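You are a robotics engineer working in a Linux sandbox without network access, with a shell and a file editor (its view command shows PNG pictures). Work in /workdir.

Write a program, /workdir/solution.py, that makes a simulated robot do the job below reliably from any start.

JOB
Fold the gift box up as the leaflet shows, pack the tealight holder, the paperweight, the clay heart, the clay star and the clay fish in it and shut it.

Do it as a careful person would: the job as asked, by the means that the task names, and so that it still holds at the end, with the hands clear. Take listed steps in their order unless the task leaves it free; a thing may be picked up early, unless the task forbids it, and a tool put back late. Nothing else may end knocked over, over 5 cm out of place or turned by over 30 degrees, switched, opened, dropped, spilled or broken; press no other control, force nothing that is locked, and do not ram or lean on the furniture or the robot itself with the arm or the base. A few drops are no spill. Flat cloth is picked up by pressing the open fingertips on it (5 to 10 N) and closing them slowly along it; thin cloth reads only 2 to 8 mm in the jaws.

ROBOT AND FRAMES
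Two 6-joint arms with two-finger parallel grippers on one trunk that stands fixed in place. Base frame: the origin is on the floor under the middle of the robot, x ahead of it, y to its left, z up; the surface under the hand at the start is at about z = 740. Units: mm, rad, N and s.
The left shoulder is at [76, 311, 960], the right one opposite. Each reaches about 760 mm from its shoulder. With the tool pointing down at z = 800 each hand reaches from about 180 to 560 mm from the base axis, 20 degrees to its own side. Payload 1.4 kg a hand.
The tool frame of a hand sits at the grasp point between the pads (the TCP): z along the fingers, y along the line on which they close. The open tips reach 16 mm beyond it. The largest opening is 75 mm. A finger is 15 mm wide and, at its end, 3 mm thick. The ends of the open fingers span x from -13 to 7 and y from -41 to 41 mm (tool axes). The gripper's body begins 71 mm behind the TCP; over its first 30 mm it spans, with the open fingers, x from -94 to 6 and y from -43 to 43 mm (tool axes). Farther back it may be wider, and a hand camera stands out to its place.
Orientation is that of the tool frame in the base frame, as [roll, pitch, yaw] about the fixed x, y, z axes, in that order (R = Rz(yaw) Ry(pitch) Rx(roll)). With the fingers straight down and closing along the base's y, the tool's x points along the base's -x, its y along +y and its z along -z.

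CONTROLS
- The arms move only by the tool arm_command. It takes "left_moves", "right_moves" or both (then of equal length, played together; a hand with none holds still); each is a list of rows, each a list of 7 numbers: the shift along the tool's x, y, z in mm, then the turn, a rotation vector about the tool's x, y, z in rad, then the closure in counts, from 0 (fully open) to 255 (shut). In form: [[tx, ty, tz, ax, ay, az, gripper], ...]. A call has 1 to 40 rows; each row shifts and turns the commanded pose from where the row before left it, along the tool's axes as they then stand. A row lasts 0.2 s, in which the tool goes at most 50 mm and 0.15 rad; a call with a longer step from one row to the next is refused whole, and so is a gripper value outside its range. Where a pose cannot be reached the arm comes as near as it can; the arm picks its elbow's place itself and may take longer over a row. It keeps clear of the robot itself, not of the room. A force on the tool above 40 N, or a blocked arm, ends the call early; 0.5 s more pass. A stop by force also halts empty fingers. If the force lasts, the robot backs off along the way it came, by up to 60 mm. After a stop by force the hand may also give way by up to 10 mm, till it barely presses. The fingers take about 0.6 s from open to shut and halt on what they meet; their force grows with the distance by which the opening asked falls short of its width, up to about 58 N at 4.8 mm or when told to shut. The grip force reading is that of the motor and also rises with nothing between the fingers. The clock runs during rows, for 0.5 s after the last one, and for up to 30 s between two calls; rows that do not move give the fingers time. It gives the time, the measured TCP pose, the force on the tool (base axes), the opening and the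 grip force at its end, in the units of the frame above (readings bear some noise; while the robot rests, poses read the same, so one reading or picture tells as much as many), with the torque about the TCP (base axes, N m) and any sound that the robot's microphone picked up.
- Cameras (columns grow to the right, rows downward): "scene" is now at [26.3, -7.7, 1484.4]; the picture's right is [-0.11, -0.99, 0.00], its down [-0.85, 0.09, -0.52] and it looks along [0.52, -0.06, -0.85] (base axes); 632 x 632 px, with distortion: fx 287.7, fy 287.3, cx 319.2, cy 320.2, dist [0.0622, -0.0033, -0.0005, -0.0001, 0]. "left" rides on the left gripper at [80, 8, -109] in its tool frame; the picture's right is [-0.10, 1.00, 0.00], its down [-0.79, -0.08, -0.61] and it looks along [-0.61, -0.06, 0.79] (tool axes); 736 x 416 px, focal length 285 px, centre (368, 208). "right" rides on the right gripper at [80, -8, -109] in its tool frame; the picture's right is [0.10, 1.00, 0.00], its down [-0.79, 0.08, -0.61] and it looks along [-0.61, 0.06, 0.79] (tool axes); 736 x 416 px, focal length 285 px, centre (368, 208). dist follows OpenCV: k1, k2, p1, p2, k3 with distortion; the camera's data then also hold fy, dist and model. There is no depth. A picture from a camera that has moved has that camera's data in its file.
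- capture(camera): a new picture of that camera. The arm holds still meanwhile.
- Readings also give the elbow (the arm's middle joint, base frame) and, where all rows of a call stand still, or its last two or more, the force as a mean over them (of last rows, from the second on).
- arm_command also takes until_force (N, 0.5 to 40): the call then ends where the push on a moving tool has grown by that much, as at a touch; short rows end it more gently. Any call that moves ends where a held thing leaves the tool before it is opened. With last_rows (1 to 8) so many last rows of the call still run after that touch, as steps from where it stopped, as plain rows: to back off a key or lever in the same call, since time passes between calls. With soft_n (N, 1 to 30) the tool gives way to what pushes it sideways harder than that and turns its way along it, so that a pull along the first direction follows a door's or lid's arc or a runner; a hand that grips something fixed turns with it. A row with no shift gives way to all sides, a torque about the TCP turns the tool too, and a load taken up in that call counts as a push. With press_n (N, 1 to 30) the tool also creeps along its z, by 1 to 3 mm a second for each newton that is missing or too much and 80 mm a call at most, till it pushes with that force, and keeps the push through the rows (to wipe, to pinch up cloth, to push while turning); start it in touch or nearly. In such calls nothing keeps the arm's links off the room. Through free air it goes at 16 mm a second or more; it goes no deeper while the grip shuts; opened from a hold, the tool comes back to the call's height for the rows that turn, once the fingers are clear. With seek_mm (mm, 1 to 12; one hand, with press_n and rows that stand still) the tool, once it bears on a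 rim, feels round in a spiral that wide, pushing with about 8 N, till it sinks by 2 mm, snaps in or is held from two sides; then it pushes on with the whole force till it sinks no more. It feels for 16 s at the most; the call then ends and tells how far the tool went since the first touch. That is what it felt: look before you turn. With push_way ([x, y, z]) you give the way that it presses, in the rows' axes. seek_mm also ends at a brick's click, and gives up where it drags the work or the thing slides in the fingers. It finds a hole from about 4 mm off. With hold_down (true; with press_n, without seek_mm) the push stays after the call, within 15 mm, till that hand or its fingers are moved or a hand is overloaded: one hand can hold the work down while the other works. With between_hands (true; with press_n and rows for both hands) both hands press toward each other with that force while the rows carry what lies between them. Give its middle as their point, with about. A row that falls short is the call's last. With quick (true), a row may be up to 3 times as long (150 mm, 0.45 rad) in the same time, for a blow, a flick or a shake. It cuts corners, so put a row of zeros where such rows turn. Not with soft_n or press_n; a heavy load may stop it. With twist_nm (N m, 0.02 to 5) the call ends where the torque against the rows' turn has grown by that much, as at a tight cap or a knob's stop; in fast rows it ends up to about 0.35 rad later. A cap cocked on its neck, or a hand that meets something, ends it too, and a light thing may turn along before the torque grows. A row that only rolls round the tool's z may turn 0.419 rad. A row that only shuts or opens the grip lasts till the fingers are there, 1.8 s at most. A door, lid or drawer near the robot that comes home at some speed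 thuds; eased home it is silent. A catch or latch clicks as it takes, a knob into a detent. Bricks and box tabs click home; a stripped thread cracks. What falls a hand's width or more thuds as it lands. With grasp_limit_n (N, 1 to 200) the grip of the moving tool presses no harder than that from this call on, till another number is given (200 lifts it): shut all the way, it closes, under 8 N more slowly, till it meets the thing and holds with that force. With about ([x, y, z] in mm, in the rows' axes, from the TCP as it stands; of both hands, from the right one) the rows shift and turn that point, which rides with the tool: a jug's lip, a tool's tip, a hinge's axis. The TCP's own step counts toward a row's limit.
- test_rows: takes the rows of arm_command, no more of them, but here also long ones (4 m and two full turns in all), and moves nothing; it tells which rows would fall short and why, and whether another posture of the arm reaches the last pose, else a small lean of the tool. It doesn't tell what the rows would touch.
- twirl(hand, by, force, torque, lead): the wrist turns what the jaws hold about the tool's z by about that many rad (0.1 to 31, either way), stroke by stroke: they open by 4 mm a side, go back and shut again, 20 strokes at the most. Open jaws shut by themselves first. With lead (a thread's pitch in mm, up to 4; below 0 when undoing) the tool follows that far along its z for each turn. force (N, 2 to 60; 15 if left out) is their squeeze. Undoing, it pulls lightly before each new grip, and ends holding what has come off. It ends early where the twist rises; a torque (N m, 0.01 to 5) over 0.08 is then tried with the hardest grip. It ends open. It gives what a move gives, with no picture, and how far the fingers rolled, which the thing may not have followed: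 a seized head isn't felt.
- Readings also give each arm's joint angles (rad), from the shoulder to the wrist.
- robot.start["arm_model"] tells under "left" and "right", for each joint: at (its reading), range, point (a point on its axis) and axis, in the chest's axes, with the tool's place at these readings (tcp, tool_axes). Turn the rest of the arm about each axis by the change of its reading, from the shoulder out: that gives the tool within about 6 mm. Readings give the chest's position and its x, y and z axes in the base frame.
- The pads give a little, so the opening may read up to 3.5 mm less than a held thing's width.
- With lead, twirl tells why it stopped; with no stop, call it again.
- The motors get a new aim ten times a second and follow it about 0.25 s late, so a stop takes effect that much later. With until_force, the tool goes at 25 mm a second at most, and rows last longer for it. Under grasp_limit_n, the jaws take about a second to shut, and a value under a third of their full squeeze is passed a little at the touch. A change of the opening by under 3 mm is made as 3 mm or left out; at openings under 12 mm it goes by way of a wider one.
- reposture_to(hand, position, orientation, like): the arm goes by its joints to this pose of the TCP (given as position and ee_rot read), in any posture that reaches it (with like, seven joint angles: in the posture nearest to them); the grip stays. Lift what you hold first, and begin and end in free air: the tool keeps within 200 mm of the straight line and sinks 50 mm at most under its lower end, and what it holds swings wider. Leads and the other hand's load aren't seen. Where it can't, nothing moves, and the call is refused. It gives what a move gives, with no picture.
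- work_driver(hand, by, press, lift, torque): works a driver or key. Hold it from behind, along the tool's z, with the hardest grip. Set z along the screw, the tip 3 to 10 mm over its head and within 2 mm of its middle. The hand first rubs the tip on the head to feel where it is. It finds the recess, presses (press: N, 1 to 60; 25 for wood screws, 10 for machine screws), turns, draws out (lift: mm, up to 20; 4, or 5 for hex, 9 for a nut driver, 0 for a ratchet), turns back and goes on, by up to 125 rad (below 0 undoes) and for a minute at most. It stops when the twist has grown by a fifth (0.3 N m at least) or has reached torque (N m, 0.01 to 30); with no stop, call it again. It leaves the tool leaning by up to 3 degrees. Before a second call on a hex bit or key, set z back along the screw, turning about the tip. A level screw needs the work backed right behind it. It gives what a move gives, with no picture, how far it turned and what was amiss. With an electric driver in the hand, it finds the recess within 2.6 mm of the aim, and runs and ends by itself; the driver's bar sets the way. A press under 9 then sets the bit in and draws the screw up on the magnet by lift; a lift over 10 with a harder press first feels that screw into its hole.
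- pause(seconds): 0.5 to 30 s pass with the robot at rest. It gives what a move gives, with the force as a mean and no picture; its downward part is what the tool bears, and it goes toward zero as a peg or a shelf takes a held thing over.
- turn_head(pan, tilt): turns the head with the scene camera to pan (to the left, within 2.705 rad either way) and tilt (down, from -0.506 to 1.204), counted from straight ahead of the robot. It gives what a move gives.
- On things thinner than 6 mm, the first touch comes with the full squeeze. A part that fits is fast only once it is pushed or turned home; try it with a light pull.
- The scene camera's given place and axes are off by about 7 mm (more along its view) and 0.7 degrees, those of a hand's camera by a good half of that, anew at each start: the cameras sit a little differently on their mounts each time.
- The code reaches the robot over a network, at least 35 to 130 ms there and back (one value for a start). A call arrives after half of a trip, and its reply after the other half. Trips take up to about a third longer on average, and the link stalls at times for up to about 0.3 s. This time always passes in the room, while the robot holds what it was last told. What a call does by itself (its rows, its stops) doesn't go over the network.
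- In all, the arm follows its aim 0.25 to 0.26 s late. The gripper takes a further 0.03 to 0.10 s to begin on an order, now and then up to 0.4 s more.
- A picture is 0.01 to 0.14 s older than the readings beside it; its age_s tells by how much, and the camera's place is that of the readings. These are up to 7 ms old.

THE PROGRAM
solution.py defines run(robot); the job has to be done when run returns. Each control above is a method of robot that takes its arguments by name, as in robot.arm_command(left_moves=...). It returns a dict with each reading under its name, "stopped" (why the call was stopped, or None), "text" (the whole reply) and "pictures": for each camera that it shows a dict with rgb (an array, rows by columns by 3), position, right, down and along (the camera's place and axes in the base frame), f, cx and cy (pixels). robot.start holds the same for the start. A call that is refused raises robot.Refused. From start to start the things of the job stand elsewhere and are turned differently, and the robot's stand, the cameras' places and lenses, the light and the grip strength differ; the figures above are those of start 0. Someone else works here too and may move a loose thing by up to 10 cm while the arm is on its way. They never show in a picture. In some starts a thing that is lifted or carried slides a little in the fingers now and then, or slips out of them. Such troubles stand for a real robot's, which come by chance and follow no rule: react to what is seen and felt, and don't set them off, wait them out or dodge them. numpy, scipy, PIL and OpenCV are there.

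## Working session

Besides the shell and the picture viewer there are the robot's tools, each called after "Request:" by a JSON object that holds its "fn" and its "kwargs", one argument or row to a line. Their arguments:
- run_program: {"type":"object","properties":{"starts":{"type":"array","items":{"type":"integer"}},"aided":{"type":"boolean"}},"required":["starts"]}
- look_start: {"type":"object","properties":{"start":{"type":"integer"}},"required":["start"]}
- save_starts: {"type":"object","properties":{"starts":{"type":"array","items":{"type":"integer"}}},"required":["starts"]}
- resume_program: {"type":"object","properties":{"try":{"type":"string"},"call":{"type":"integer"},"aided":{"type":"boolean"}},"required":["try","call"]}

Start 0 reads:
time: 0.0
left_position: [329.8, 519.8, 951.5]
left_ee_rot: [3.131, 0.001, -3.14]
left_ft_force: [0.6, -0.1, 0.0]
left_wrist_torque: [0.0, 0.0, 0.04]
left_finger_gap: 75.1
left_finger_force: 0.0
left_joint angles: [-0.607, 0.426, 0.0, 1.417, 1.292, 1.58, -0.606]
left_elbow: [166.1, 374.1, 1200.0]
right_position: [315.1, -111.4, 952.8]
right_ee_rot: [3.133, 0.004, 3.141]
right_ft_force: [0.0, 0.7, 0.1]
right_wrist_torque: [0.01, 0.02, -0.04]
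right_finger_gap: 75.1
right_finger_force: 0.0
right_joint angles: [0.56, 0.309, 0.0, 1.574, 1.25, 1.566, 0.56]
right_elbow: [144.9, -247.1, 1210.9]
chest position: [-0.1, 0.0, 960.0]
chest axes: [[1.0, -0.0004, 0.0], [0.0004, 1.0, 0.0], [0.0, 0.0, 1.0]]
head pan, tilt: [-0.105, 1.019]
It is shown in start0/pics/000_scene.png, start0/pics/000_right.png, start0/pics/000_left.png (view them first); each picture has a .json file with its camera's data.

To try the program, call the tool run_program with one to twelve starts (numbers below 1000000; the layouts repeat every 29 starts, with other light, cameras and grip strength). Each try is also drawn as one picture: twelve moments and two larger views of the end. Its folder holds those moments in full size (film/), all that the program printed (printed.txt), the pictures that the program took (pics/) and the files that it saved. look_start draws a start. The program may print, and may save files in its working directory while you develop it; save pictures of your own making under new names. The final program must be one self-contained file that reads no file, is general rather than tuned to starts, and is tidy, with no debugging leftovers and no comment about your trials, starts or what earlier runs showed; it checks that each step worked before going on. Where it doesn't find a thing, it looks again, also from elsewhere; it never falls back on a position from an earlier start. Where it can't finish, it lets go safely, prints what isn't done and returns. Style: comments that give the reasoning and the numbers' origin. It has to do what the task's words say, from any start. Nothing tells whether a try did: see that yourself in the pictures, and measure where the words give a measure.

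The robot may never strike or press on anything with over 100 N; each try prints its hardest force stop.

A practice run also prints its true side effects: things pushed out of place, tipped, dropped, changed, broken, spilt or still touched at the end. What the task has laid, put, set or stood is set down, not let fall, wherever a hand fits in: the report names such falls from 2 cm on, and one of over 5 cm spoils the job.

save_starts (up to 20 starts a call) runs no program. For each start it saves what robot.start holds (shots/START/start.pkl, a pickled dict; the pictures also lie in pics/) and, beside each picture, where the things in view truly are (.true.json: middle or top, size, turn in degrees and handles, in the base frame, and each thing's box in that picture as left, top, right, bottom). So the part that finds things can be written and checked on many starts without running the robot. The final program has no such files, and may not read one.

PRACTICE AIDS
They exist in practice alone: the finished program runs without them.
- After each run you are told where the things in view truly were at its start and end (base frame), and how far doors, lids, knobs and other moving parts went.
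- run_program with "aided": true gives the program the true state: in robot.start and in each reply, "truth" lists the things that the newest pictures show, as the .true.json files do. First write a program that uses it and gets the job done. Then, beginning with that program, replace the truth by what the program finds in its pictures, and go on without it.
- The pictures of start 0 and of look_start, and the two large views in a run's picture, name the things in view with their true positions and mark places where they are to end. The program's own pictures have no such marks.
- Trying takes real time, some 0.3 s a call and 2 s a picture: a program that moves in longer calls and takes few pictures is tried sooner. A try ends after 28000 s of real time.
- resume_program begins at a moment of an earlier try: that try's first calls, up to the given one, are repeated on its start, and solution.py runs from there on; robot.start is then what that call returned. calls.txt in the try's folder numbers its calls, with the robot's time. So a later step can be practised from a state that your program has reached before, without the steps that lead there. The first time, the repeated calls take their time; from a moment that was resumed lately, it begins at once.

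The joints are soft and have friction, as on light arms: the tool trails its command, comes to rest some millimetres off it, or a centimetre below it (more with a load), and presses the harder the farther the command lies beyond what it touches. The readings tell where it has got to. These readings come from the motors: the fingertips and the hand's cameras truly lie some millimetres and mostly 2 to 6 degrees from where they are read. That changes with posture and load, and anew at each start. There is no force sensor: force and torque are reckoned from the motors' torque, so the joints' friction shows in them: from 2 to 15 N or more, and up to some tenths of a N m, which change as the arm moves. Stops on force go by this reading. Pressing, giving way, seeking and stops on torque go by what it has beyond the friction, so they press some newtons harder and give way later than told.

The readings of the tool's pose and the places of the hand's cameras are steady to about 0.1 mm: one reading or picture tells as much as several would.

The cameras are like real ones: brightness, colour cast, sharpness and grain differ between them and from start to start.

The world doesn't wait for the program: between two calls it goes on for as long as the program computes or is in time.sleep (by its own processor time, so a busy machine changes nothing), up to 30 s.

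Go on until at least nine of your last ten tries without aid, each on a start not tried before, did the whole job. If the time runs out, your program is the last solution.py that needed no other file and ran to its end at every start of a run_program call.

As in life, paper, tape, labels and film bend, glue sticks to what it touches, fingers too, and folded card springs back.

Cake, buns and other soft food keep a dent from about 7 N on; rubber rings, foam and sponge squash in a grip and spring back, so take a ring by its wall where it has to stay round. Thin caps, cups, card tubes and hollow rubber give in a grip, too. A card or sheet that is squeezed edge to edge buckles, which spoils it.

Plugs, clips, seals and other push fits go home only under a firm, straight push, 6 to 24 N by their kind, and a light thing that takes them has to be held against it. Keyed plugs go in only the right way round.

```bash
cd /workdir; ls -laR . | head -50; cat start0/pics/*.json; nproc; free -g; python3 -V
```

```text
.:
total 16
drwxr-xr-x  4 agent agent 4096 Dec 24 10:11 .
drwxr-xr-x 22 root  root  4096 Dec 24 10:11 ..
drwxr-xr-x  2 agent agent 4096 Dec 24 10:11 pics
drwxr-xr-x  3 agent agent 4096 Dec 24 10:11 start0

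./pics:
total 8
drwxr-xr-x 2 agent agent 4096 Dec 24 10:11 .
drwxr-xr-x 4 agent agent 4096 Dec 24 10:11 ..

./start0:
total 12
drwxr-xr-x 3 agent agent 4096 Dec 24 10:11 .
drwxr-xr-x 4 agent agent 4096 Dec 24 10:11 ..
drwxr-xr-x 2 agent agent 4096 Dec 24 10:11 pics

./start0/pics:
total 1304
drwxr-xr-x 2 agent agent   4096 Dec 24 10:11 .
drwxr-xr-x 3 agent agent   4096 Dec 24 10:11 ..
-rw-r--r-- 1 agent agent    196 Jan  1  1970 000_left.json
-rw-r--r-- 1 agent agent 392886 Jan  1  1970 000_left.png
-rw-r--r-- 1 agent agent    196 Jan  1  1970 000_right.json
-rw-r--r-- 1 agent agent 371300 Jan  1  1970 000_right.png
-rw-r--r-- 1 agent agent    275 Jan  1  1970 000_scene.json
-rw-r--r-- 1 agent agent 547642 Jan  1  1970 000_scene.png
{"position": [249.6, 525.8, 1061.2], "right": [0.0961, 0.9953, 0.0112], "down": [0.7868, -0.0829, 0.6117], "along": [0.6098, -0.0499, -0.791], "f": 285.0, "cx": 368.0, "cy": 208.0, "age_s": 0.029}{"position": [234.3, -119.8, 1061.9], "right": [-0.0973, 0.9952, 0.0084], "down": [0.7848, 0.0715, 0.6156], "along": [0.6121, 0.0664, -0.788], "f": 285.0, "cx": 368.0, "cy": 208.0, "age_s": 0.017}{"position": [26.3, -7.7, 1484.4], "right": [-0.1055, -0.9944, 0.0], "down": [-0.8474, 0.0899, -0.5233], "along": [0.5204, -0.0552, -0.8521], "f": 287.7, "cx": 319.2, "cy": 320.2, "fy": 287.3, "dist": [0.0622, -0.0033, -0.0005, -0.0001, 0], "model": "radial", "age_s": 0.018}2
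               total        used        free      shared  buff/cache   available
Mem:               3           0           3           0           0           3
Swap:              0           0           0
Python 3.13.15
```

View /workdir/start0/pics/000_scene.png

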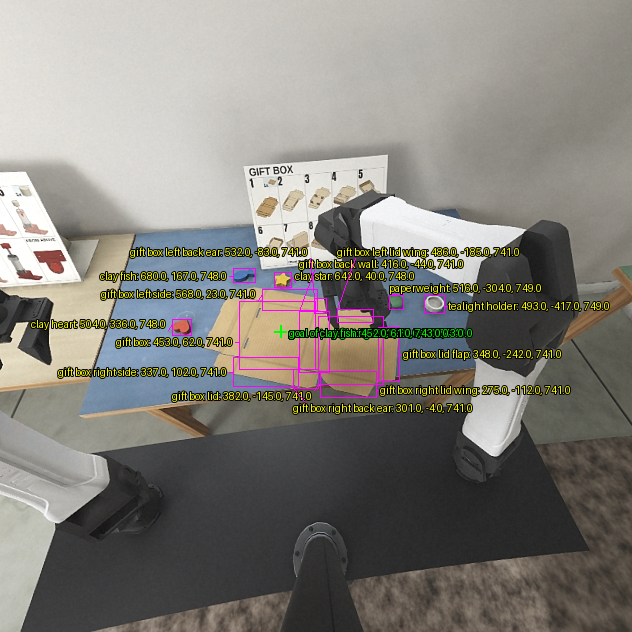

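View /workdir/start0/pics/000_right.png

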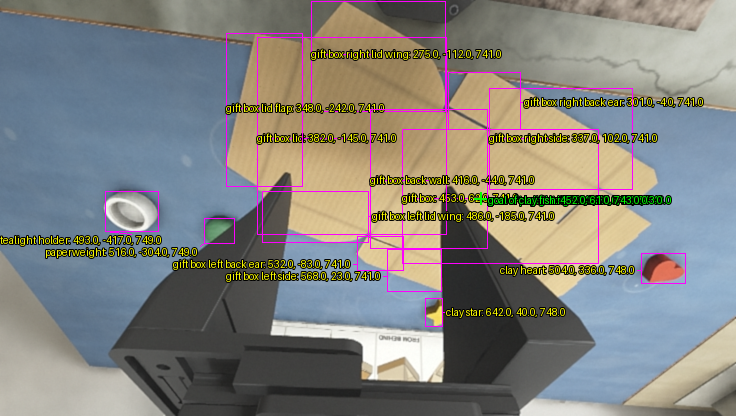

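View /workdir/start0/pics/000_left.png

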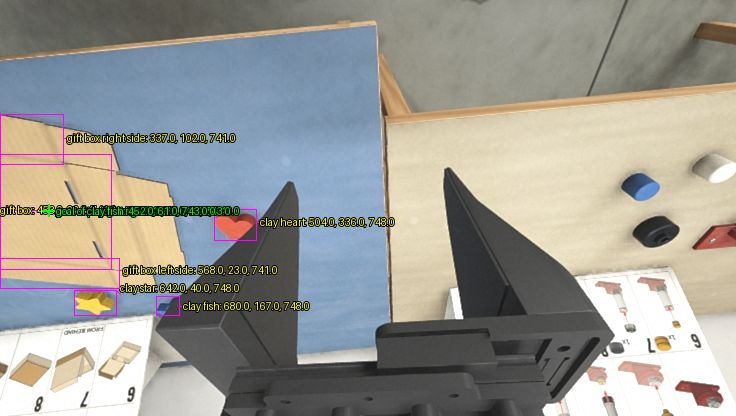

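Request:
{"fn": "save_starts", "kwargs": {
  "starts": [0,1,2,3,4,5,6,7,8,9,10,11,12,13,14,15,16,17,18,19]
}}

```text
shots/0: start.pkl, pics/000_scene.true.json, pics/000_right.true.json, pics/000_left.true.json
shots/1: start.pkl, pics/000_scene.true.json, pics/000_right.true.json, pics/000_left.true.json
shots/2: start.pkl, pics/000_scene.true.json, pics/000_right.true.json, pics/000_left.true.json
shots/3: start.pkl, pics/000_scene.true.json, pics/000_right.true.json, pics/000_left.true.json
shots/4: start.pkl, pics/000_scene.true.json, pics/000_right.true.json, pics/000_left.true.json
shots/5: start.pkl, pics/000_scene.true.json, pics/000_right.true.json, pics/000_left.true.json
shots/6: start.pkl, pics/000_scene.true.json, pics/000_right.true.json, pics/000_left.true.json
shots/7: start.pkl, pics/000_scene.true.json, pics/000_right.true.json, pics/000_left.true.json
shots/8: start.pkl, pics/000_scene.true.json, pics/000_right.true.json, pics/000_left.true.json
shots/9: start.pkl, pics/000_scene.true.json, pics/000_right.true.json, pics/000_left.true.json
shots/10: start.pkl, pics/000_scene.true.json, pics/000_right.true.json, pics/000_left.true.json
shots/11: start.pkl, pics/000_scene.true.json, pics/000_right.true.json, pics/000_left.true.json
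shots/12: start.pkl, pics/000_scene.true.json, pics/000_right.true.json, pics/000_left.true.json
shots/13: start.pkl, pics/000_scene.true.json, pics/000_right.true.json, pics/000_left.true.json
shots/14: start.pkl, pics/000_scene.true.json, pics/000_right.true.json, pics/000_left.true.json
shots/15: start.pkl, pics/000_scene.true.json, pics/000_right.true.json, pics/000_left.true.json
shots/16: start.pkl, pics/000_scene.true.json, pics/000_right.true.json, pics/000_left.true.json
shots/17: start.pkl, pics/000_scene.true.json, pics/000_right.true.json, pics/000_left.true.json
shots/18: start.pkl, pics/000_scene.true.json, pics/000_right.true.json, pics/000_left.true.json
shots/19: start.pkl, pics/000_scene.true.json, pics/000_right.true.json, pics/000_left.true.json
```

Request:
{"fn": "look_start", "kwargs": {
  "start": 1
}}

```text
time: 0.0
left_position: [357.7, 164.1, 952.5]
left_ee_rot: [3.133, -0.01, 3.14]
left_ft_force: [0.4, 1.1, 0.0]
left_wrist_torque: [0.02, -0.01, 0.01]
left_finger_gap: 74.9
left_finger_force: 0.0
left_joint angles: [0.38, 0.382, 0.0, 1.478, 1.293, 1.574, 0.379]
left_elbow: [170.0, 256.1, 1205.0]
right_position: [260.4, -83.8, 993.9]
right_ee_rot: [-3.141, 0.002, 3.142]
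right_ft_force: [0.5, -0.2, 0.3]
right_wrist_torque: [-0.02, -0.03, -0.01]
right_finger_gap: 74.9
right_finger_force: 0.0
right_joint angles: [0.726, 0.208, 0.0, 1.541, 1.393, 1.573, 0.726]
right_elbow: [115.0, -250.9, 1218.2]
chest position: [-0.2, 0.0, 960.0]
chest axes: [[1.0, -0.0004, 0.0], [0.0004, 1.0, 0.0], [0.0, 0.0, 1.0]]
head pan, tilt: [-0.094, 1.065]
pictures: runs/002_start1/pics/000_scene.png, runs/002_start1/pics/000_right.png, runs/002_start1/pics/000_left.png
```

```bash
cd /workdir; ls shots/0 shots/0/pics; cat shots/0/pics/000_scene.true.json; python3 -c "
import pickle
d=pickle.load(open('shots/0/start.pkl','rb'))
for k,v in d.items():
    if k!='pictures': print(k,':',v)
print({k:list(v.keys()) for k,v in d['pictures'].items()})
"; pip list 2>/dev/null
```

```text
shots/0:
pics
start.pkl

shots/0/pics:
000_left.json
000_left.png
000_left.true.json
000_right.json
000_right.png
000_right.true.json
000_scene.json
000_scene.png
000_scene.true.json
{"time_s": 0.0, "things": [{"name": "gift box", "centre": [453.0, 62.0, 741.0], "size": [193.0, 173.0, 3.0], "yaw": 161.0, "tilt": 0, "foot_top_z": [740.0, 743.0], "box": [239, 301, 315, 369]}, {"name": "tealight holder", "centre": [493.0, -417.0, 749.0], "size": [55.0, 55.0, 19.0], "yaw": -13.0, "tilt": 0, "foot_top_z": [740.0, 759.0], "box": [424, 295, 444, 313]}, {"name": "gift box inside", "top": [452.0, 61.0, 743.0], "size": [166.0, 136.0], "yaw": 161.0}, {"name": "paperweight", "centre": [516.0, -304.0, 749.0], "size": [49.0, 49.0, 18.0], "yaw": 109.0, "tilt": 0, "foot_top_z": [740.0, 758.0], "box": [389, 295, 403, 309]}, {"name": "clay heart", "centre": [504.0, 336.0, 748.0], "size": [51.0, 43.0, 16.0], "yaw": 65.0, "tilt": 0, "foot_top_z": [740.0, 756.0], "box": [172, 319, 191, 335]}, {"name": "clay star",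 "centre": [642.0, 40.0, 748.0], "size": [52.0, 50.0, 16.0], "yaw": 112.0, "tilt": 0, "foot_top_z": [740.0, 756.0], "box": [274, 272, 291, 287]}, {"name": "clay fish", "centre": [680.0, 167.0, 748.0], "size": [67.0, 33.0, 16.0], "yaw": -72.0, "tilt": 0, "foot_top_z": [740.0, 756.0], "box": [233, 268, 255, 282]}, {"name": "gift box right lid wing", "centre": [275.0, -112.0, 741.0], "handles": [[257.0, -118.0, 741.0]], "moves": "turns", "axis": [0.32, 0.95, 0.0], "pivot": [295.0, -115.0, 741.0], "now": 0.0, "shut_open": [90.0, 0.0], "box": [320, 371, 376, 397]}, {"name": "gift box lid", "centre": [382.0, -145.0, 741.0], "moves": "turns", "axis": [-0.95, 0.32, 0.0], "pivot": [408.0, -68.0, 741.0], "now": 0.0, "shut_open": [90.0, 0.0], "box": [318, 316, 383, 384]}, {"name": "gift box right back ear", "centre": [301.0, -4.0, 741.0], "handles": [[298.0, -26.0, 741.0]], "moves": "turns", "axis": [-0.95, 0.32, 0.0], "pivot": [310.0, 23.0, 741.0], "now": 0.0, "shut_open": [90.0, 0.0], "box": [293, 369, 318, 388]}, {"name": "gift box lid flap", "centre": [348.0, -242.0, 741.0], "handles": [[344.0, -255.0, 741.0]], "moves": "turns", "axis": [-0.95, 0.32, 0.0], "pivot": [355.0, -222.0, 741.0], "now": 0.0, "shut_open": [90.0, 0.0], "box": [378, 327, 399, 381]}, {"name": "gift box back wall", "centre": [416.0, -44.0, 741.0], "moves": "turns", "axis": [-0.95, 0.32, 0.0], "pivot": [425.0, -20.0, 741.0], "now": -0.0, "shut_open": [90.0, 0.0], "box": [299, 311, 329, 372]}, {"name": "gift box left lid wing", "centre": [486.0, -185.0, 741.0], "handles": [[497.0, -201.0, 741.0]], "moves": "turns", "axis": [-0.32, -0.95, 0.0], "pivot": [469.0, -175.0, 741.0], "now": 0.0, "shut_open": [90.0, 0.0], "box": [337, 309, 373, 322]}, {"name": "gift box left back ear", "centre": [532.0, -83.0, 741.0],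 "handles": [[515.0, -101.0, 741.0]], "moves": "turns", "axis": [-0.95, 0.32, 0.0], "pivot": [542.0, -56.0, 741.0], "now": 0.0, "shut_open": [90.0, 0.0], "box": [314, 298, 326, 313]}, {"name": "gift box right side", "centre": [337.0, 102.0, 741.0], "moves": "turns", "axis": [0.32, 0.95, 0.0], "pivot": [361.0, 93.0, 741.0], "now": 0.0, "shut_open": [90.0, 0.0], "box": [233, 357, 298, 386]}, {"name": "gift box left side", "centre": [568.0, 23.0, 741.0], "moves": "turns", "axis": [-0.32, -0.95, 0.0], "pivot": [544.0, 31.0, 741.0], "now": 0.0, "shut_open": [90.0, 0.0], "box": [262, 289, 317, 310]}]}stopped : None
text : time: 0.0
left_position: [329.8, 519.8, 951.5]
left_ee_rot: [3.131, 0.001, -3.14]
left_ft_force: [0.6, -0.1, 0.0]
left_wrist_torque: [0.0, 0.0, 0.04]
left_finger_gap: 75.1
left_finger_force: 0.0
left_joint angles: [-0.607, 0.426, 0.0, 1.417, 1.292, 1.58, -0.606]
left_elbow: [166.1, 374.1, 1200.0]
right_position: [315.1, -111.4, 952.8]
right_ee_rot: [3.133, 0.004, 3.141]
right_ft_force: [0.0, 0.7, 0.1]
right_wrist_torque: [0.01, 0.02, -0.04]
right_finger_gap: 75.1
right_finger_force: 0.0
right_joint angles: [0.56, 0.309, 0.0, 1.574, 1.25, 1.566, 0.56]
right_elbow: [144.9, -247.1, 1210.9]
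chest position: [-0.1, 0.0, 960.0]
chest axes: [[1.0, -0.0004, 0.0], [0.0004, 1.0, 0.0], [0.0, 0.0, 1.0]]
head pan, tilt: [-0.105, 1.019]
time : 0.0
left_position : [329.8, 519.8, 951.5]
left_ee_rot : [3.131, 0.001, -3.14]
left_ft_force : [0.6, -0.1, 0.0]
left_wrist_torque : [0.0, 0.0, 0.04]
left_finger_gap : 75.1
left_finger_force : 0.0
left_joint angles : [-0.607, 0.426, 0.0, 1.417, 1.292, 1.58, -0.606]
left_elbow : [166.1, 374.1, 1200.0]
right_position : [315.1, -111.4, 952.8]
right_ee_rot : [3.133, 0.004, 3.141]
right_ft_force : [0.0, 0.7, 0.1]
right_wrist_torque : [0.01, 0.02, -0.04]
right_finger_gap : 75.1
right_finger_force : 0.0
right_joint angles : [0.56, 0.309, 0.0, 1.574, 1.25, 1.566, 0.56]
right_elbow : [144.9, -247.1, 1210.9]
chest position : [-0.1, 0.0, 960.0]
chest axes : [[1.0, -0.0004, 0.0], [0.0004, 1.0, 0.0], [0.0, 0.0, 1.0]]
head pan, tilt : [-0.105, 1.019]
arm_model : {'left': {'at': [-0.6079, 0.42656, 0.0, 1.41721, 1.29085, 1.579, -0.60598], 'range': [[-2.58309, 3.01942], [-1.53589, 2.05949], [0.0, 0.0], [0.03491, 3.05433], [-1.53589, 1.53589], [0.03491, 3.10669], [-2.05949, 2.05949]], 'point': [[60.0, 300.0, -40.9], [76.4, 311.4, 0.0], [76.4, 311.4, 0.0], [166.1, 373.8, 240.4], [373.0, 517.8, 232.1], [405.8, 540.7, 158.4], [373.5, 518.5, 122.8]], 'axis': [[0.0, 0.0, -1.0], [-0.5712, 0.8208, 0.0], [0.0, 0.0, 0.0], [-0.5712, 0.8208, 0.0], [-0.5712, 0.8208, 0.0], [0.8208, 0.5712, 0.0071], [-0.0011, -0.0108, 0.9999]], 'slides': [False, False, False, False, False, False, False], 'tcp': [329.6, 519.8, -8.3], 'tool_axes': [[-1.0, -0.002, -0.0011], [-0.002, 0.9999, 0.0108], [0.0011, 0.0108, -0.9999]]}, 'right': {'at': [0.56095, 0.30892, 0.0, 1.57411, 1.25053, 1.56608, 0.56043], 'range': [[-2.58309, 3.01942], [-1.53589, 2.05949], [0.0, 0.0], [0.03491, 3.05433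], [-1.53589, 1.53589], [0.03491, 3.10669], [-2.05949, 2.05949]], 'point': [[60.0, -300.0, -40.9], [76.9, -289.3, 0.0], [76.9, -289.3, 0.0], [144.9, -246.6, 251.5], [357.9, -112.8, 233.3], [391.9, -91.5, 159.6], [358.6, -112.2, 124.0]], 'axis': [[0.0, 0.0, 1.0], [-0.532, 0.8467, 0.0], [0.0, 0.0, 0.0], [-0.532, 0.8467, 0.0], [-0.532, 0.8467, 0.0], [-0.8467, -0.532, -0.008], [0.0043, 0.0082, -1.0]], 'slides': [False, False, False, False, False, False, False], 'tcp': [315.2, -111.1, -7.2], 'tool_axes': [[-1.0, -0.0005, -0.0043], [-0.0005, 1.0, 0.0082], [0.0043, 0.0082, -1.0]]}}
{'scene': ['position', 'right', 'down', 'along', 'f', 'cx', 'cy', 'fy', 'dist', 'model', 'age_s', 'rgb'], 'right': ['position', 'right', 'down', 'along', 'f', 'cx', 'cy', 'age_s', 'rgb'], 'left': ['position', 'right', 'down', 'along', 'f', 'cx', 'cy', 'age_s', 'rgb']}
```

View /workdir/runs/002_start1/pics/000_scene.png

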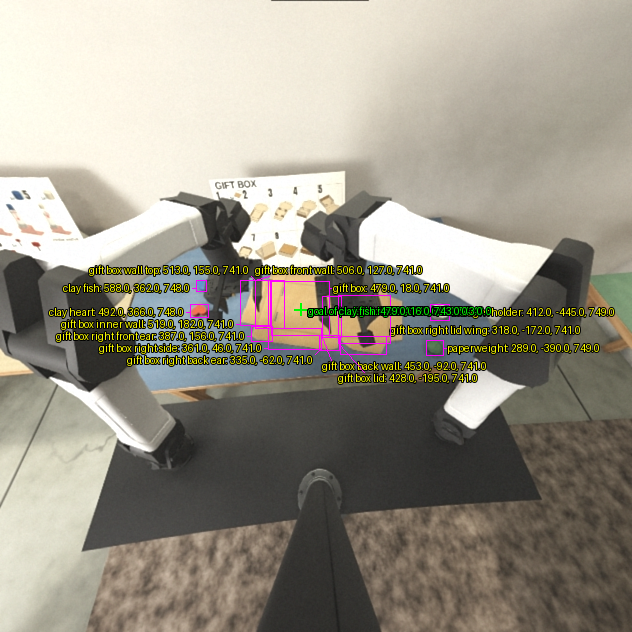

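Request:
{"fn": "save_starts", "kwargs": {
  "starts": [20,21,22,23,24,25,26,27,28]
}}

```text
shots/20: start.pkl, pics/000_scene.true.json, pics/000_right.true.json, pics/000_left.true.json
shots/21: start.pkl, pics/000_scene.true.json, pics/000_right.true.json, pics/000_left.true.json
shots/22: start.pkl, pics/000_scene.true.json, pics/000_right.true.json, pics/000_left.true.json
shots/23: start.pkl, pics/000_scene.true.json, pics/000_right.true.json, pics/000_left.true.json
shots/24: start.pkl, pics/000_scene.true.json, pics/000_right.true.json, pics/000_left.true.json
shots/25: start.pkl, pics/000_scene.true.json, pics/000_right.true.json, pics/000_left.true.json
shots/26: start.pkl, pics/000_scene.true.json, pics/000_right.true.json, pics/000_left.true.json
shots/27: start.pkl, pics/000_scene.true.json, pics/000_right.true.json, pics/000_left.true.json
shots/28: start.pkl, pics/000_scene.true.json, pics/000_right.true.json, pics/000_left.true.json
```

```bash
cd /workdir; mkdir -p tmp; cat > tmp/summ.py <<'E'
import json,glob,pickle,numpy as np
from PIL import Image
for s in range(29):
    th={}
    for c in ['scene','left','right']:
        try:
            for t in json.load(open(f'shots/{s}/pics/000_{c}.true.json'))['things']: th[t['name']]=t
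        except Exception as e: pass
    b=th.get('gift box')
    print(s, b and (b['centre'],b['size'],b['yaw']), th.get('gift box inside',{}).get('size'), {k:(th[k]['centre'][:2],th[k]['size']) for k in ['tealight holder','paperweight','clay heart','clay star','clay fish'] if k in th}, [k for k in th if not k.startswith('gift box') and k not in ['tealight holder','paperweight','clay heart','clay star','clay fish']])
ims=[]
for s in range(29):
    try: d=pickle.load(open(f'shots/{s}/start.pkl','rb'))
    except: continue
    ims.append(d['pictures']['scene']['rgb'][130:450,70:570])
for k in range(0,len(ims),12):
    sub=ims[k:k+12]
    while len(sub)<12: sub.append(np.zeros_like(ims[0]))
    Image.fromarray(np.vstack([np.hstack(sub[i:i+3]) for i in range(0,12,3)])).save(f'tmp/m{k//12}.png')
E
python3 tmp/summ.py
```

```text
0 ([453.0, 62.0, 741.0], [193.0, 173.0, 3.0], 161.0) [166.0, 136.0] {'tealight holder': ([493.0, -417.0], [55.0, 55.0, 19.0]), 'paperweight': ([516.0, -304.0], [49.0, 49.0, 18.0]), 'clay heart': ([504.0, 336.0], [51.0, 43.0, 16.0]), 'clay star': ([642.0, 40.0], [52.0, 50.0, 16.0]), 'clay fish': ([680.0, 167.0], [67.0, 33.0, 16.0])} []
1 ([479.0, 18.0, 741.0], [193.0, 173.0, 3.0], 166.0) [166.0, 136.0] {'tealight holder': ([412.0, -445.0], [55.0, 55.0, 19.0]), 'paperweight': ([289.0, -390.0], [49.0, 49.0, 18.0]), 'clay heart': ([492.0, 366.0], [51.0, 43.0, 16.0]), 'clay star': ([560.0, 280.0], [52.0, 50.0, 16.0]), 'clay fish': ([588.0, 362.0], [67.0, 33.0, 16.0])} []
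2 ([393.0, 69.0, 741.0], [193.0, 173.0, 3.0], 169.0) [166.0, 136.0] {'tealight holder': ([578.0, -366.0], [55.0, 55.0, 19.0]), 'paperweight': ([332.0, -452.0], [49.0, 49.0, 18.0]), 'clay heart': ([377.0, 356.0], [51.0, 43.0, 16.0]), 'clay star': ([495.0, 521.0], [52.0, 50.0, 16.0]), 'clay fish': ([309.0, 461.0], [67.0, 33.0, 16.0])} []
3 ([435.0, 96.0, 741.0], [193.0, 173.0, 3.0], -157.0) [166.0, 136.0] {'tealight holder': ([533.0, -295.0], [55.0, 55.0, 19.0]), 'paperweight': ([293.0, -335.0], [49.0, 49.0, 18.0]), 'clay heart': ([433.0, 447.0], [51.0, 43.0, 16.0]), 'clay star': ([331.0, 348.0], [52.0, 50.0, 16.0]), 'clay fish': ([546.0, 384.0], [67.0, 33.0, 16.0])} []
4 ([480.0, 117.0, 741.0], [193.0, 173.0, 3.0], -157.0) [166.0, 136.0] {'tealight holder': ([457.0, -325.0], [55.0, 55.0, 19.0]), 'paperweight': ([730.0, -304.0], [49.0, 49.0, 18.0]), 'clay heart': ([419.0, 468.0], [51.0, 43.0, 16.0]), 'clay star': ([625.0, 493.0], [52.0, 50.0, 16.0]), 'clay fish': ([490.0, 379.0], [67.0, 33.0, 16.0])} []
5 ([403.0, 32.0, 741.0], [193.0, 173.0, 3.0], 168.0) [166.0, 136.0] {'tealight holder': ([416.0, -411.0], [55.0, 55.0, 19.0]), 'paperweight': ([269.0, -363.0], [49.0, 49.0, 18.0]), 'clay heart': ([280.0, 313.0], [51.0, 43.0, 16.0]), 'clay star': ([439.0, 317.0], [52.0, 50.0, 16.0]), 'clay fish': ([221.0, 392.0], [67.0, 33.0, 16.0])} []
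6 ([403.0, 103.0, 741.0], [193.0, 173.0, 3.0], 156.0) [166.0, 136.0] {'tealight holder': ([295.0, -430.0], [55.0, 55.0, 19.0]), 'paperweight': ([338.0, -321.0], [49.0, 49.0, 18.0]), 'clay heart': ([276.0, 315.0], [51.0, 43.0, 16.0]), 'clay star': ([339.0, 391.0], [52.0, 50.0, 16.0]), 'clay fish': ([496.0, 362.0], [67.0, 33.0, 16.0])} []
7 ([467.0, 103.0, 741.0], [193.0, 173.0, 3.0], 171.0) [166.0, 136.0] {'tealight holder': ([445.0, -311.0], [55.0, 55.0, 19.0]), 'paperweight': ([332.0, -418.0], [49.0, 49.0, 18.0]), 'clay heart': ([383.0, 508.0], [51.0, 43.0, 16.0]), 'clay star': ([334.0, 372.0], [52.0, 50.0, 16.0]), 'clay fish': ([457.0, 442.0], [67.0, 33.0, 16.0])} []
8 ([372.0, 62.0, 741.0], [193.0, 173.0, 3.0], 164.0) [166.0, 136.0] {'tealight holder': ([345.0, -362.0], [55.0, 55.0, 19.0]), 'paperweight': ([439.0, -410.0], [49.0, 49.0, 18.0]), 'clay heart': ([404.0, 465.0], [51.0, 43.0, 16.0]), 'clay star': ([370.0, 338.0], [52.0, 50.0, 16.0]), 'clay fish': ([610.0, 294.0], [67.0, 33.0, 16.0])} []
9 ([446.0, -4.0, 741.0], [193.0, 173.0, 3.0], -179.0) [166.0, 136.0] {'tealight holder': ([419.0, -466.0], [55.0, 55.0, 19.0]), 'paperweight': ([542.0, -388.0], [49.0, 49.0, 18.0]), 'clay heart': ([526.0, 274.0], [51.0, 43.0, 16.0]), 'clay star': ([693.0, 218.0], [52.0, 50.0, 16.0]), 'clay fish': ([367.0, 352.0], [67.0, 33.0, 16.0])} []
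10 ([439.0, 125.0, 741.0], [193.0, 173.0, 3.0], 154.0) [166.0, 136.0] {'tealight holder': ([750.0, -305.0], [55.0, 55.0, 19.0]), 'paperweight': ([434.0, -492.0], [49.0, 49.0, 18.0]), 'clay heart': ([341.0, 372.0], [51.0, 43.0, 16.0]), 'clay star': ([695.0, 285.0], [52.0, 50.0, 16.0]), 'clay fish': ([444.0, 429.0], [67.0, 33.0, 16.0])} []
11 ([400.0, 62.0, 741.0], [193.0, 173.0, 3.0], 156.0) [166.0, 136.0] {'tealight holder': ([343.0, -341.0], [55.0, 55.0, 19.0]), 'paperweight': ([441.0, -366.0], [49.0, 49.0, 18.0]), 'clay heart': ([410.0, 330.0], [51.0, 43.0, 16.0]), 'clay star': ([483.0, 448.0], [52.0, 50.0, 16.0]), 'clay fish': ([547.0, 296.0], [67.0, 33.0, 16.0])} []
12 ([362.0, -25.0, 741.0], [193.0, 173.0, 3.0], 154.0) [166.0, 136.0] {'tealight holder': ([570.0, -477.0], [55.0, 55.0, 19.0]), 'paperweight': ([304.0, -454.0], [49.0, 49.0, 18.0]), 'clay heart': ([541.0, 249.0], [51.0, 43.0, 16.0]), 'clay star': ([244.0, 341.0], [52.0, 50.0, 16.0]), 'clay fish': ([352.0, 371.0], [67.0, 33.0, 16.0])} []
13 ([384.0, 80.0, 741.0], [193.0, 173.0, 3.0], 170.0) [166.0, 136.0] {'tealight holder': ([602.0, -288.0], [55.0, 55.0, 19.0]), 'paperweight': ([423.0, -362.0], [49.0, 49.0, 18.0]), 'clay heart': ([352.0, 389.0], [51.0, 43.0, 16.0]), 'clay star': ([285.0, 273.0], [52.0, 50.0, 16.0]), 'clay fish': ([533.0, 423.0], [67.0, 33.0, 16.0])} []
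14 ([481.0, 68.0, 741.0], [193.0, 173.0, 3.0], -169.0) [166.0, 136.0] {'tealight holder': ([411.0, -412.0], [55.0, 55.0, 19.0]), 'paperweight': ([696.0, -373.0], [49.0, 49.0, 18.0]), 'clay heart': ([471.0, 371.0], [51.0, 43.0, 16.0]), 'clay star': ([384.0, 308.0], [52.0, 50.0, 16.0]), 'clay fish': ([586.0, 373.0], [67.0, 33.0, 16.0])} []
15 ([484.0, 75.0, 741.0], [193.0, 173.0, 3.0], 172.0) [166.0, 136.0] {'tealight holder': ([413.0, -497.0], [55.0, 55.0, 19.0]), 'paperweight': ([643.0, -338.0], [49.0, 49.0, 18.0]), 'clay heart': ([421.0, 387.0], [51.0, 43.0, 16.0]), 'clay star': ([701.0, 327.0], [52.0, 50.0, 16.0]), 'clay fish': ([768.0, 234.0], [67.0, 33.0, 16.0])} []
16 ([438.0, 121.0, 741.0], [193.0, 173.0, 3.0], -164.0) [166.0, 136.0] {'tealight holder': ([461.0, -410.0], [55.0, 55.0, 19.0]), 'paperweight': ([573.0, -332.0], [49.0, 49.0, 18.0]), 'clay heart': ([710.0, 403.0], [51.0, 43.0, 16.0]), 'clay star': ([346.0, 411.0], [52.0, 50.0, 16.0]), 'clay fish': ([583.0, 325.0], [67.0, 33.0, 16.0])} []
17 ([384.0, 102.0, 741.0], [193.0, 173.0, 3.0], 175.0) [166.0, 136.0] {'tealight holder': ([428.0, -351.0], [55.0, 55.0, 19.0]), 'paperweight': ([565.0, -336.0], [49.0, 49.0, 18.0]), 'clay heart': ([312.0, 501.0], [51.0, 43.0, 16.0]), 'clay star': ([313.0, 365.0], [52.0, 50.0, 16.0]), 'clay fish': ([550.0, 442.0], [67.0, 33.0, 16.0])} []
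18 ([412.0, 99.0, 741.0], [193.0, 173.0, 3.0], -178.0) [166.0, 136.0] {'tealight holder': ([312.0, -414.0], [55.0, 55.0, 19.0]), 'paperweight': ([535.0, -299.0], [49.0, 49.0, 18.0]), 'clay heart': ([388.0, 496.0], [51.0, 43.0, 16.0]), 'clay star': ([292.0, 346.0], [52.0, 50.0, 16.0]), 'clay fish': ([554.0, 331.0], [67.0, 33.0, 16.0])} []
19 ([442.0, 10.0, 741.0], [193.0, 173.0, 3.0], -172.0) [166.0, 136.0] {'tealight holder': ([539.0, -443.0], [55.0, 55.0, 19.0]), 'paperweight': ([371.0, -439.0], [49.0, 49.0, 18.0]), 'clay heart': ([316.0, 271.0], [51.0, 43.0, 16.0]), 'clay star': ([740.0, 274.0], [52.0, 50.0, 16.0]), 'clay fish': ([551.0, 265.0], [67.0, 33.0, 16.0])} []
20 ([471.0, 10.0, 741.0], [193.0, 173.0, 3.0], -177.0) [166.0, 136.0] {'tealight holder': ([374.0, -436.0], [55.0, 55.0, 19.0]), 'paperweight': ([628.0, -410.0], [49.0, 49.0, 18.0]), 'clay heart': ([577.0, 281.0], [51.0, 43.0, 16.0]), 'clay star': ([382.0, 244.0], [52.0, 50.0, 16.0]), 'clay fish': ([749.0, 169.0], [67.0, 33.0, 16.0])} []
21 ([418.0, 141.0, 741.0], [193.0, 173.0, 3.0], -179.0) [166.0, 136.0] {'tealight holder': ([649.0, -250.0], [55.0, 55.0, 19.0]), 'paperweight': ([413.0, -380.0], [49.0, 49.0, 18.0]), 'clay heart': ([436.0, 433.0], [51.0, 43.0, 16.0]), 'clay fish': ([308.0, 470.0], [67.0, 33.0, 16.0])} []
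22 ([349.0, 9.0, 741.0], [193.0, 173.0, 3.0], -174.0) [166.0, 136.0] {'tealight holder': ([384.0, -489.0], [55.0, 55.0, 19.0]), 'paperweight': ([482.0, -448.0], [49.0, 49.0, 18.0]), 'clay heart': ([223.0, 355.0], [51.0, 43.0, 16.0]), 'clay star': ([296.0, 278.0], [52.0, 50.0, 16.0]), 'clay fish': ([635.0, 208.0], [67.0, 33.0, 16.0])} []
23 ([423.0, -17.0, 741.0], [193.0, 173.0, 3.0], -166.0) [166.0, 136.0] {'tealight holder': ([407.0, -554.0], [55.0, 55.0, 19.0]), 'paperweight': ([423.0, -434.0], [49.0, 49.0, 18.0]), 'clay heart': ([473.0, 318.0], [51.0, 43.0, 16.0]), 'clay star': ([375.0, 260.0], [52.0, 50.0, 16.0]), 'clay fish': ([639.0, 339.0], [67.0, 33.0, 16.0])} []
24 ([460.0, 104.0, 741.0], [193.0, 173.0, 3.0], -175.0) [166.0, 136.0] {'tealight holder': ([362.0, -348.0], [55.0, 55.0, 19.0]), 'paperweight': ([577.0, -351.0], [49.0, 49.0, 18.0]), 'clay heart': ([541.0, 467.0], [51.0, 43.0, 16.0]), 'clay star': ([440.0, 405.0], [52.0, 50.0, 16.0]), 'clay fish': ([346.0, 490.0], [67.0, 33.0, 16.0])} []
25 ([355.0, 54.0, 741.0], [193.0, 173.0, 3.0], 150.0) [166.0, 136.0] {'tealight holder': ([330.0, -463.0], [55.0, 55.0, 19.0]), 'paperweight': ([615.0, -354.0], [49.0, 49.0, 18.0]), 'clay heart': ([247.0, 376.0], [51.0, 43.0, 16.0]), 'clay star': ([380.0, 345.0], [52.0, 50.0, 16.0]), 'clay fish': ([546.0, 270.0], [67.0, 33.0, 16.0])} []
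26 ([455.0, 105.0, 741.0], [193.0, 173.0, 3.0], 171.0) [166.0, 136.0] {'tealight holder': ([310.0, -420.0], [55.0, 55.0, 19.0]), 'paperweight': ([374.0, -331.0], [49.0, 49.0, 18.0]), 'clay heart': ([536.0, 359.0], [51.0, 43.0, 16.0]), 'clay star': ([233.0, 238.0], [52.0, 50.0, 16.0]), 'clay fish': ([313.0, 429.0], [67.0, 33.0, 16.0])} []
27 ([512.0, 111.0, 741.0], [193.0, 173.0, 3.0], -176.0) [166.0, 136.0] {'tealight holder': ([490.0, -317.0], [55.0, 55.0, 19.0]), 'paperweight': ([690.0, -273.0], [49.0, 49.0, 18.0]), 'clay heart': ([464.0, 346.0], [51.0, 43.0, 16.0]), 'clay star': ([344.0, 324.0], [52.0, 50.0, 16.0]), 'clay fish': ([616.0, 400.0], [67.0, 33.0, 16.0])} []
28 ([429.0, 85.0, 741.0], [193.0, 173.0, 3.0], 177.0) [166.0, 136.0] {'tealight holder': ([461.0, -331.0], [55.0, 55.0, 19.0]), 'paperweight': ([574.0, -389.0], [49.0, 49.0, 18.0]), 'clay heart': ([447.0, 422.0], [51.0, 43.0, 16.0]), 'clay star': ([476.0, 515.0], [52.0, 50.0, 16.0]), 'clay fish': ([336.0, 341.0], [67.0, 33.0, 16.0])} []
```

View /workdir/tmp/m0.png

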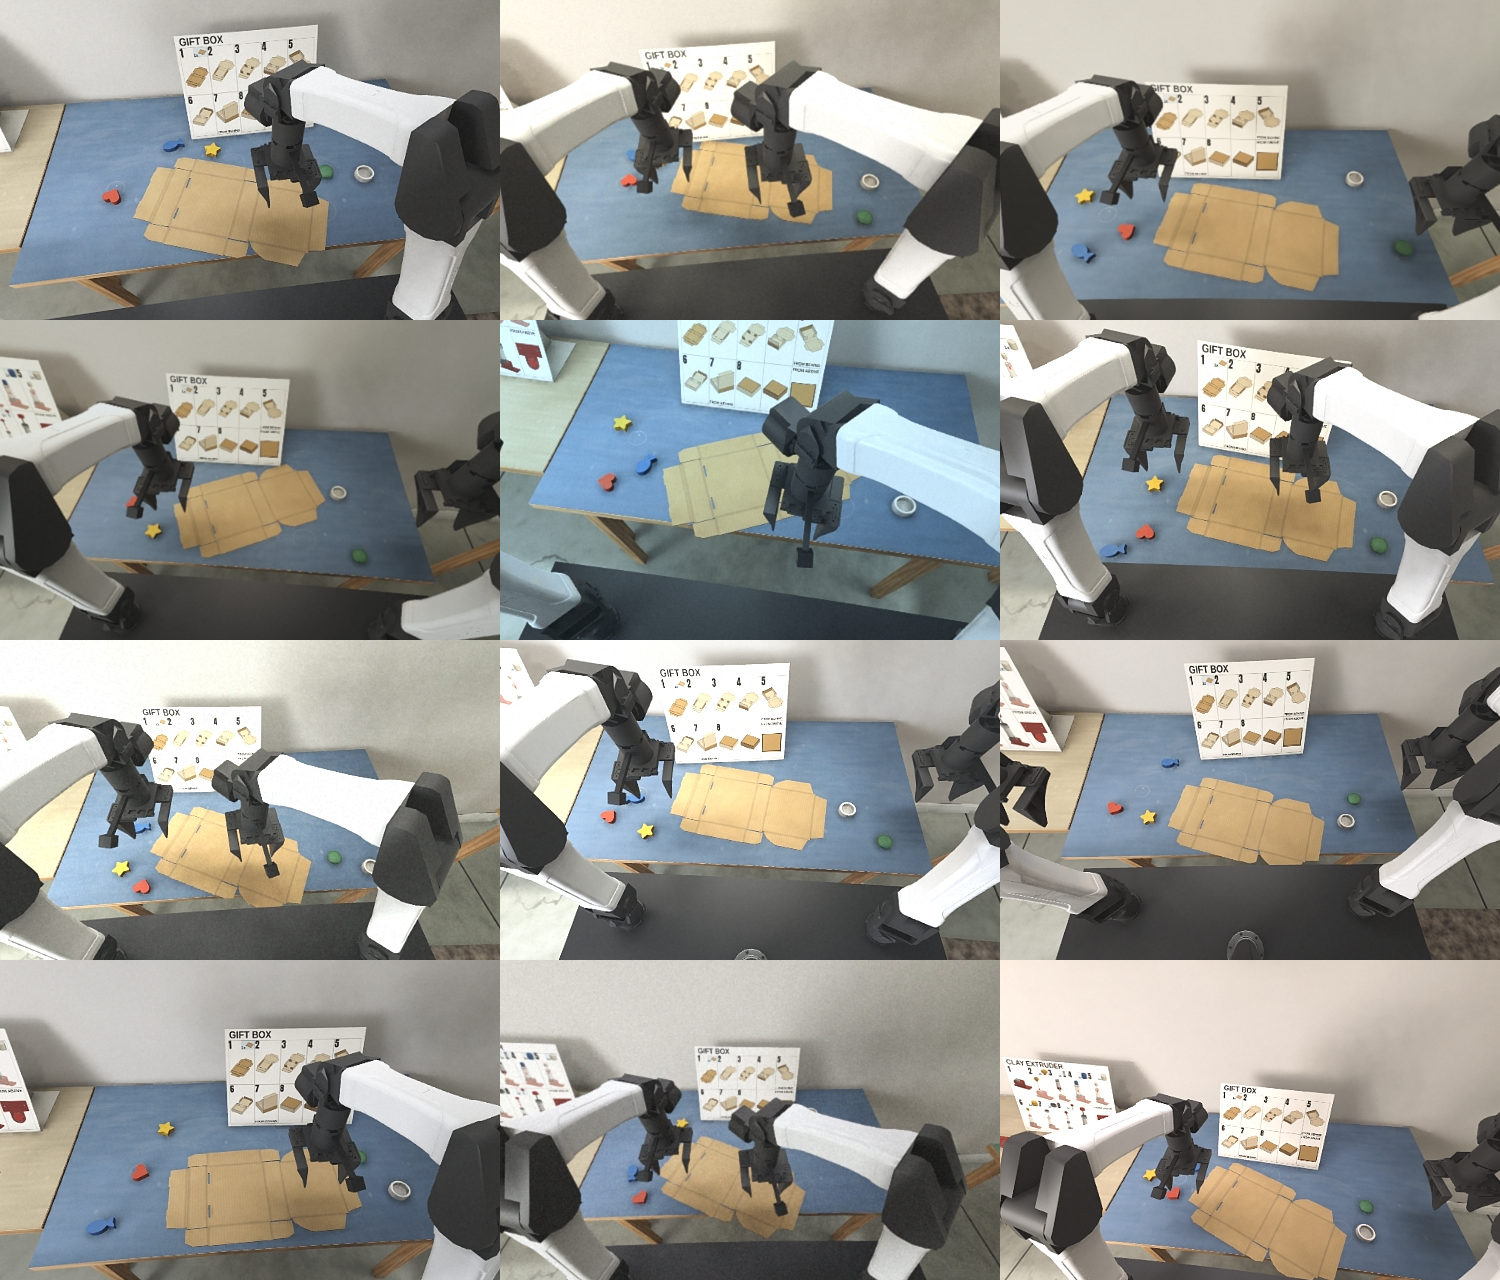

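View /workdir/tmp/m1.png

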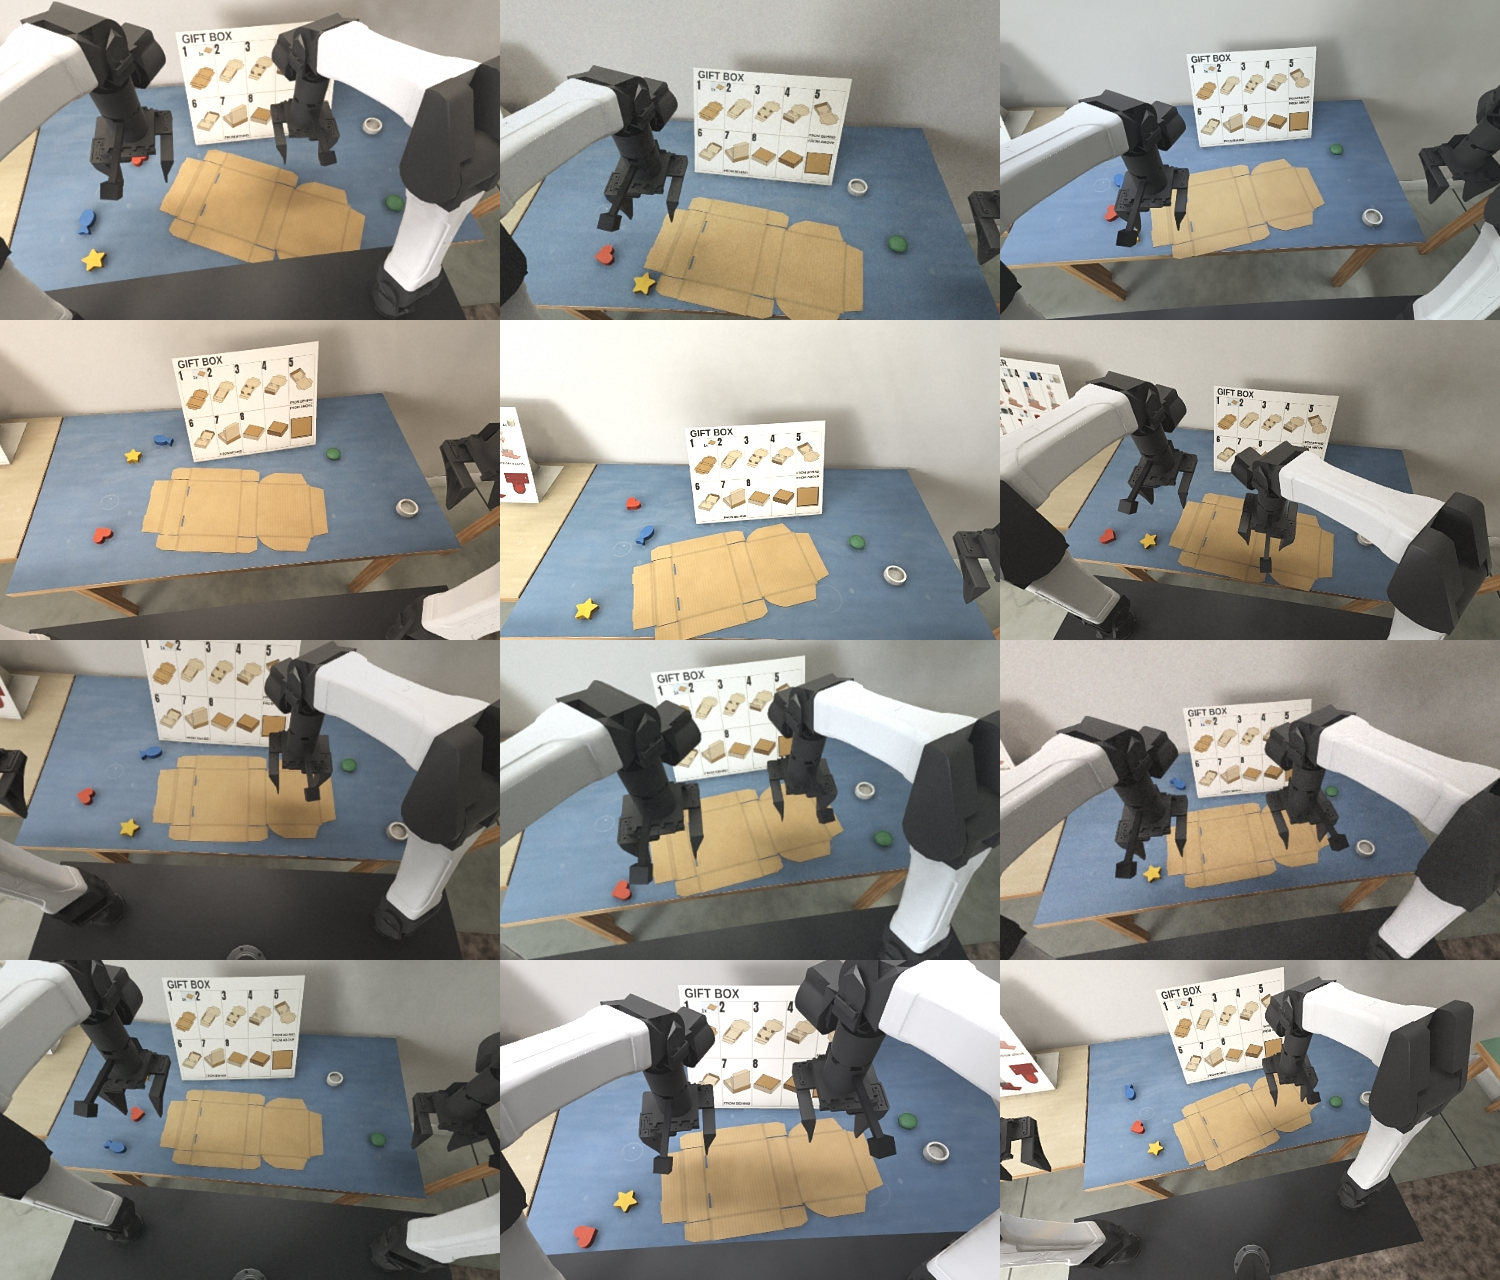

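```bash
cd /workdir; cat > tmp/cam.py <<'E'
import numpy as np, cv2, pickle
def ray(p,u,v):
    K=np.array([[p['f'],0,p['cx']],[0,p.get('fy',p['f']),p['cy']],[0,0,1.]])
    x,y=cv2.undistortPoints(np.array([[[u,v]]],float),K,np.array(p.get('dist',[0]*5),float))[0,0]
    return x*np.array(p['right'])+y*np.array(p['down'])+np.array(p['along'])
def onz(p,u,v,z=740):
    r=ray(p,u,v);o=np.array(p['position']);return o+r*(z-o[2])/r[2]
if __name__=='__main__':
    d=pickle.load(open('shots/13/start.pkl','rb'));p=d['pictures']['scene']
    for u,v in [(690-500+70,175+130),(832-500+70,185+130)]: print(onz(p,u,v))
    for u,v in [(694-500+70,68+130),(851-500+70,78+130)]: print(onz(p,u,v,1000))
    print(d['text'])
E
python3 tmp/cam.py
cat > solution.py <<'E'
import numpy as np
from scipy.spatial.transform import Rotation as Rot
def pose(r,h): return np.array(r[h+'_position'],float), Rot.from_euler('xyz',r[h+'_ee_rot']).as_matrix()
def rows(p0,R0,p1,R1,g,step=30,ang=0.12):
    rv=Rot.from_matrix(R0.T@R1).as_rotvec()
    n=int(max(1,np.ceil(np.linalg.norm(p1-p0)/step),np.ceil(np.linalg.norm(rv)/ang)))
    out=[];R=R0
    for i in range(n):
        out.append([*map(float,R.T@(p1-p0)/n),*map(float,rv/n),g]);R=R@Rot.from_rotvec(rv/n).as_matrix()
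    return out
def tool(z,x):
    z=np.array(z,float);z/=np.linalg.norm(z);x=np.array(x,float);x-=z*(x@z);x/=np.linalg.norm(x)
    return np.column_stack([x,np.cross(z,x),z])
def run(robot):
    r=robot.start
    p,R=pose(r,'left')
    def go(p1,R1):
        nonlocal p,R,r
        p1=np.array(p1,float)
        rw=rows(p,R,p1,R1,0)
        print(robot.test_rows(left_moves=rw)['text'])
        r=robot.arm_command(left_moves=rw);p,R=p1,R1
        print('want',p1,Rot.from_matrix(R1).as_euler('xyz'));print(r['text'],list(r['pictures']))
    # camera looks 37 degrees toward -x of the tool
    Rl=tool([np.sin(.6),0,-np.cos(.6)],[-1,0,0])
    for y in (130,40,-50):
        for z in (900,800):
            go([520,y,z],Rl)
            print(robot.capture(camera='left')['text'])
    go([450,40,860],Rl);robot.capture(camera='left')
    robot.capture(camera='scene')
E
```

```text
[635.60628617 230.36519383 740.        ]
[ 623.98811843 -211.58013296  740.        ]
[ 807.19984943  207.94289149 1000.        ]
[ 785.7424907  -219.45670311 1000.        ]
time: 0.0
left_position: [337.1, 206.8, 985.8]
left_ee_rot: [3.136, 0.002, 3.141]
left_ft_force: [0.3, 0.0, -0.1]
left_wrist_torque: [-0.02, 0.01, 0.02]
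left_finger_gap: 75.0
left_finger_force: 0.0
left_joint angles: [0.284, 0.237, 0.0, 1.536, 1.368, 1.576, 0.284]
left_elbow: [139.1, 277.1, 1217.0]
right_position: [289.5, -421.1, 974.8]
right_ee_rot: [-3.128, 0.003, 3.136]
right_ft_force: [0.5, -0.1, -0.2]
right_wrist_torque: [0.03, 0.01, 0.03]
right_finger_gap: 75.0
right_finger_force: 0.1
right_joint angles: [-0.41, 0.096, 0.0, 1.745, 1.293, 1.583, -0.405]
right_elbow: [101.0, -318.1, 1222.9]
chest position: [0.1, 0.0, 959.8]
chest axes: [[1.0, -0.0004, 0.0], [0.0004, 1.0, 0.0], [0.0, 0.0, 1.0]]
head pan, tilt: [0.065, 0.934]
```

```bash
cd /workdir; python3 - <<'E'
s=open('solution.py').read()
a=s.index("    Rl=tool(")
s=s[:a]+'''    Rl=tool([np.sin(1.15),0,-np.cos(1.15)],[-1,0,0])
    go([520,150,950],Rl)
    for y in (150,70,-10,-90):
        for z,x in ((970,660),(860,610)):
            go([x,y,z],Rl)
            robot.capture(camera='left')
        go([600,y,970],Rl)
    go([500,0,950],Rl);robot.capture(camera='left')
    robot.capture(camera='scene')
'''
open('solution.py','w').write(s)
E
```

```text
(no output)
```

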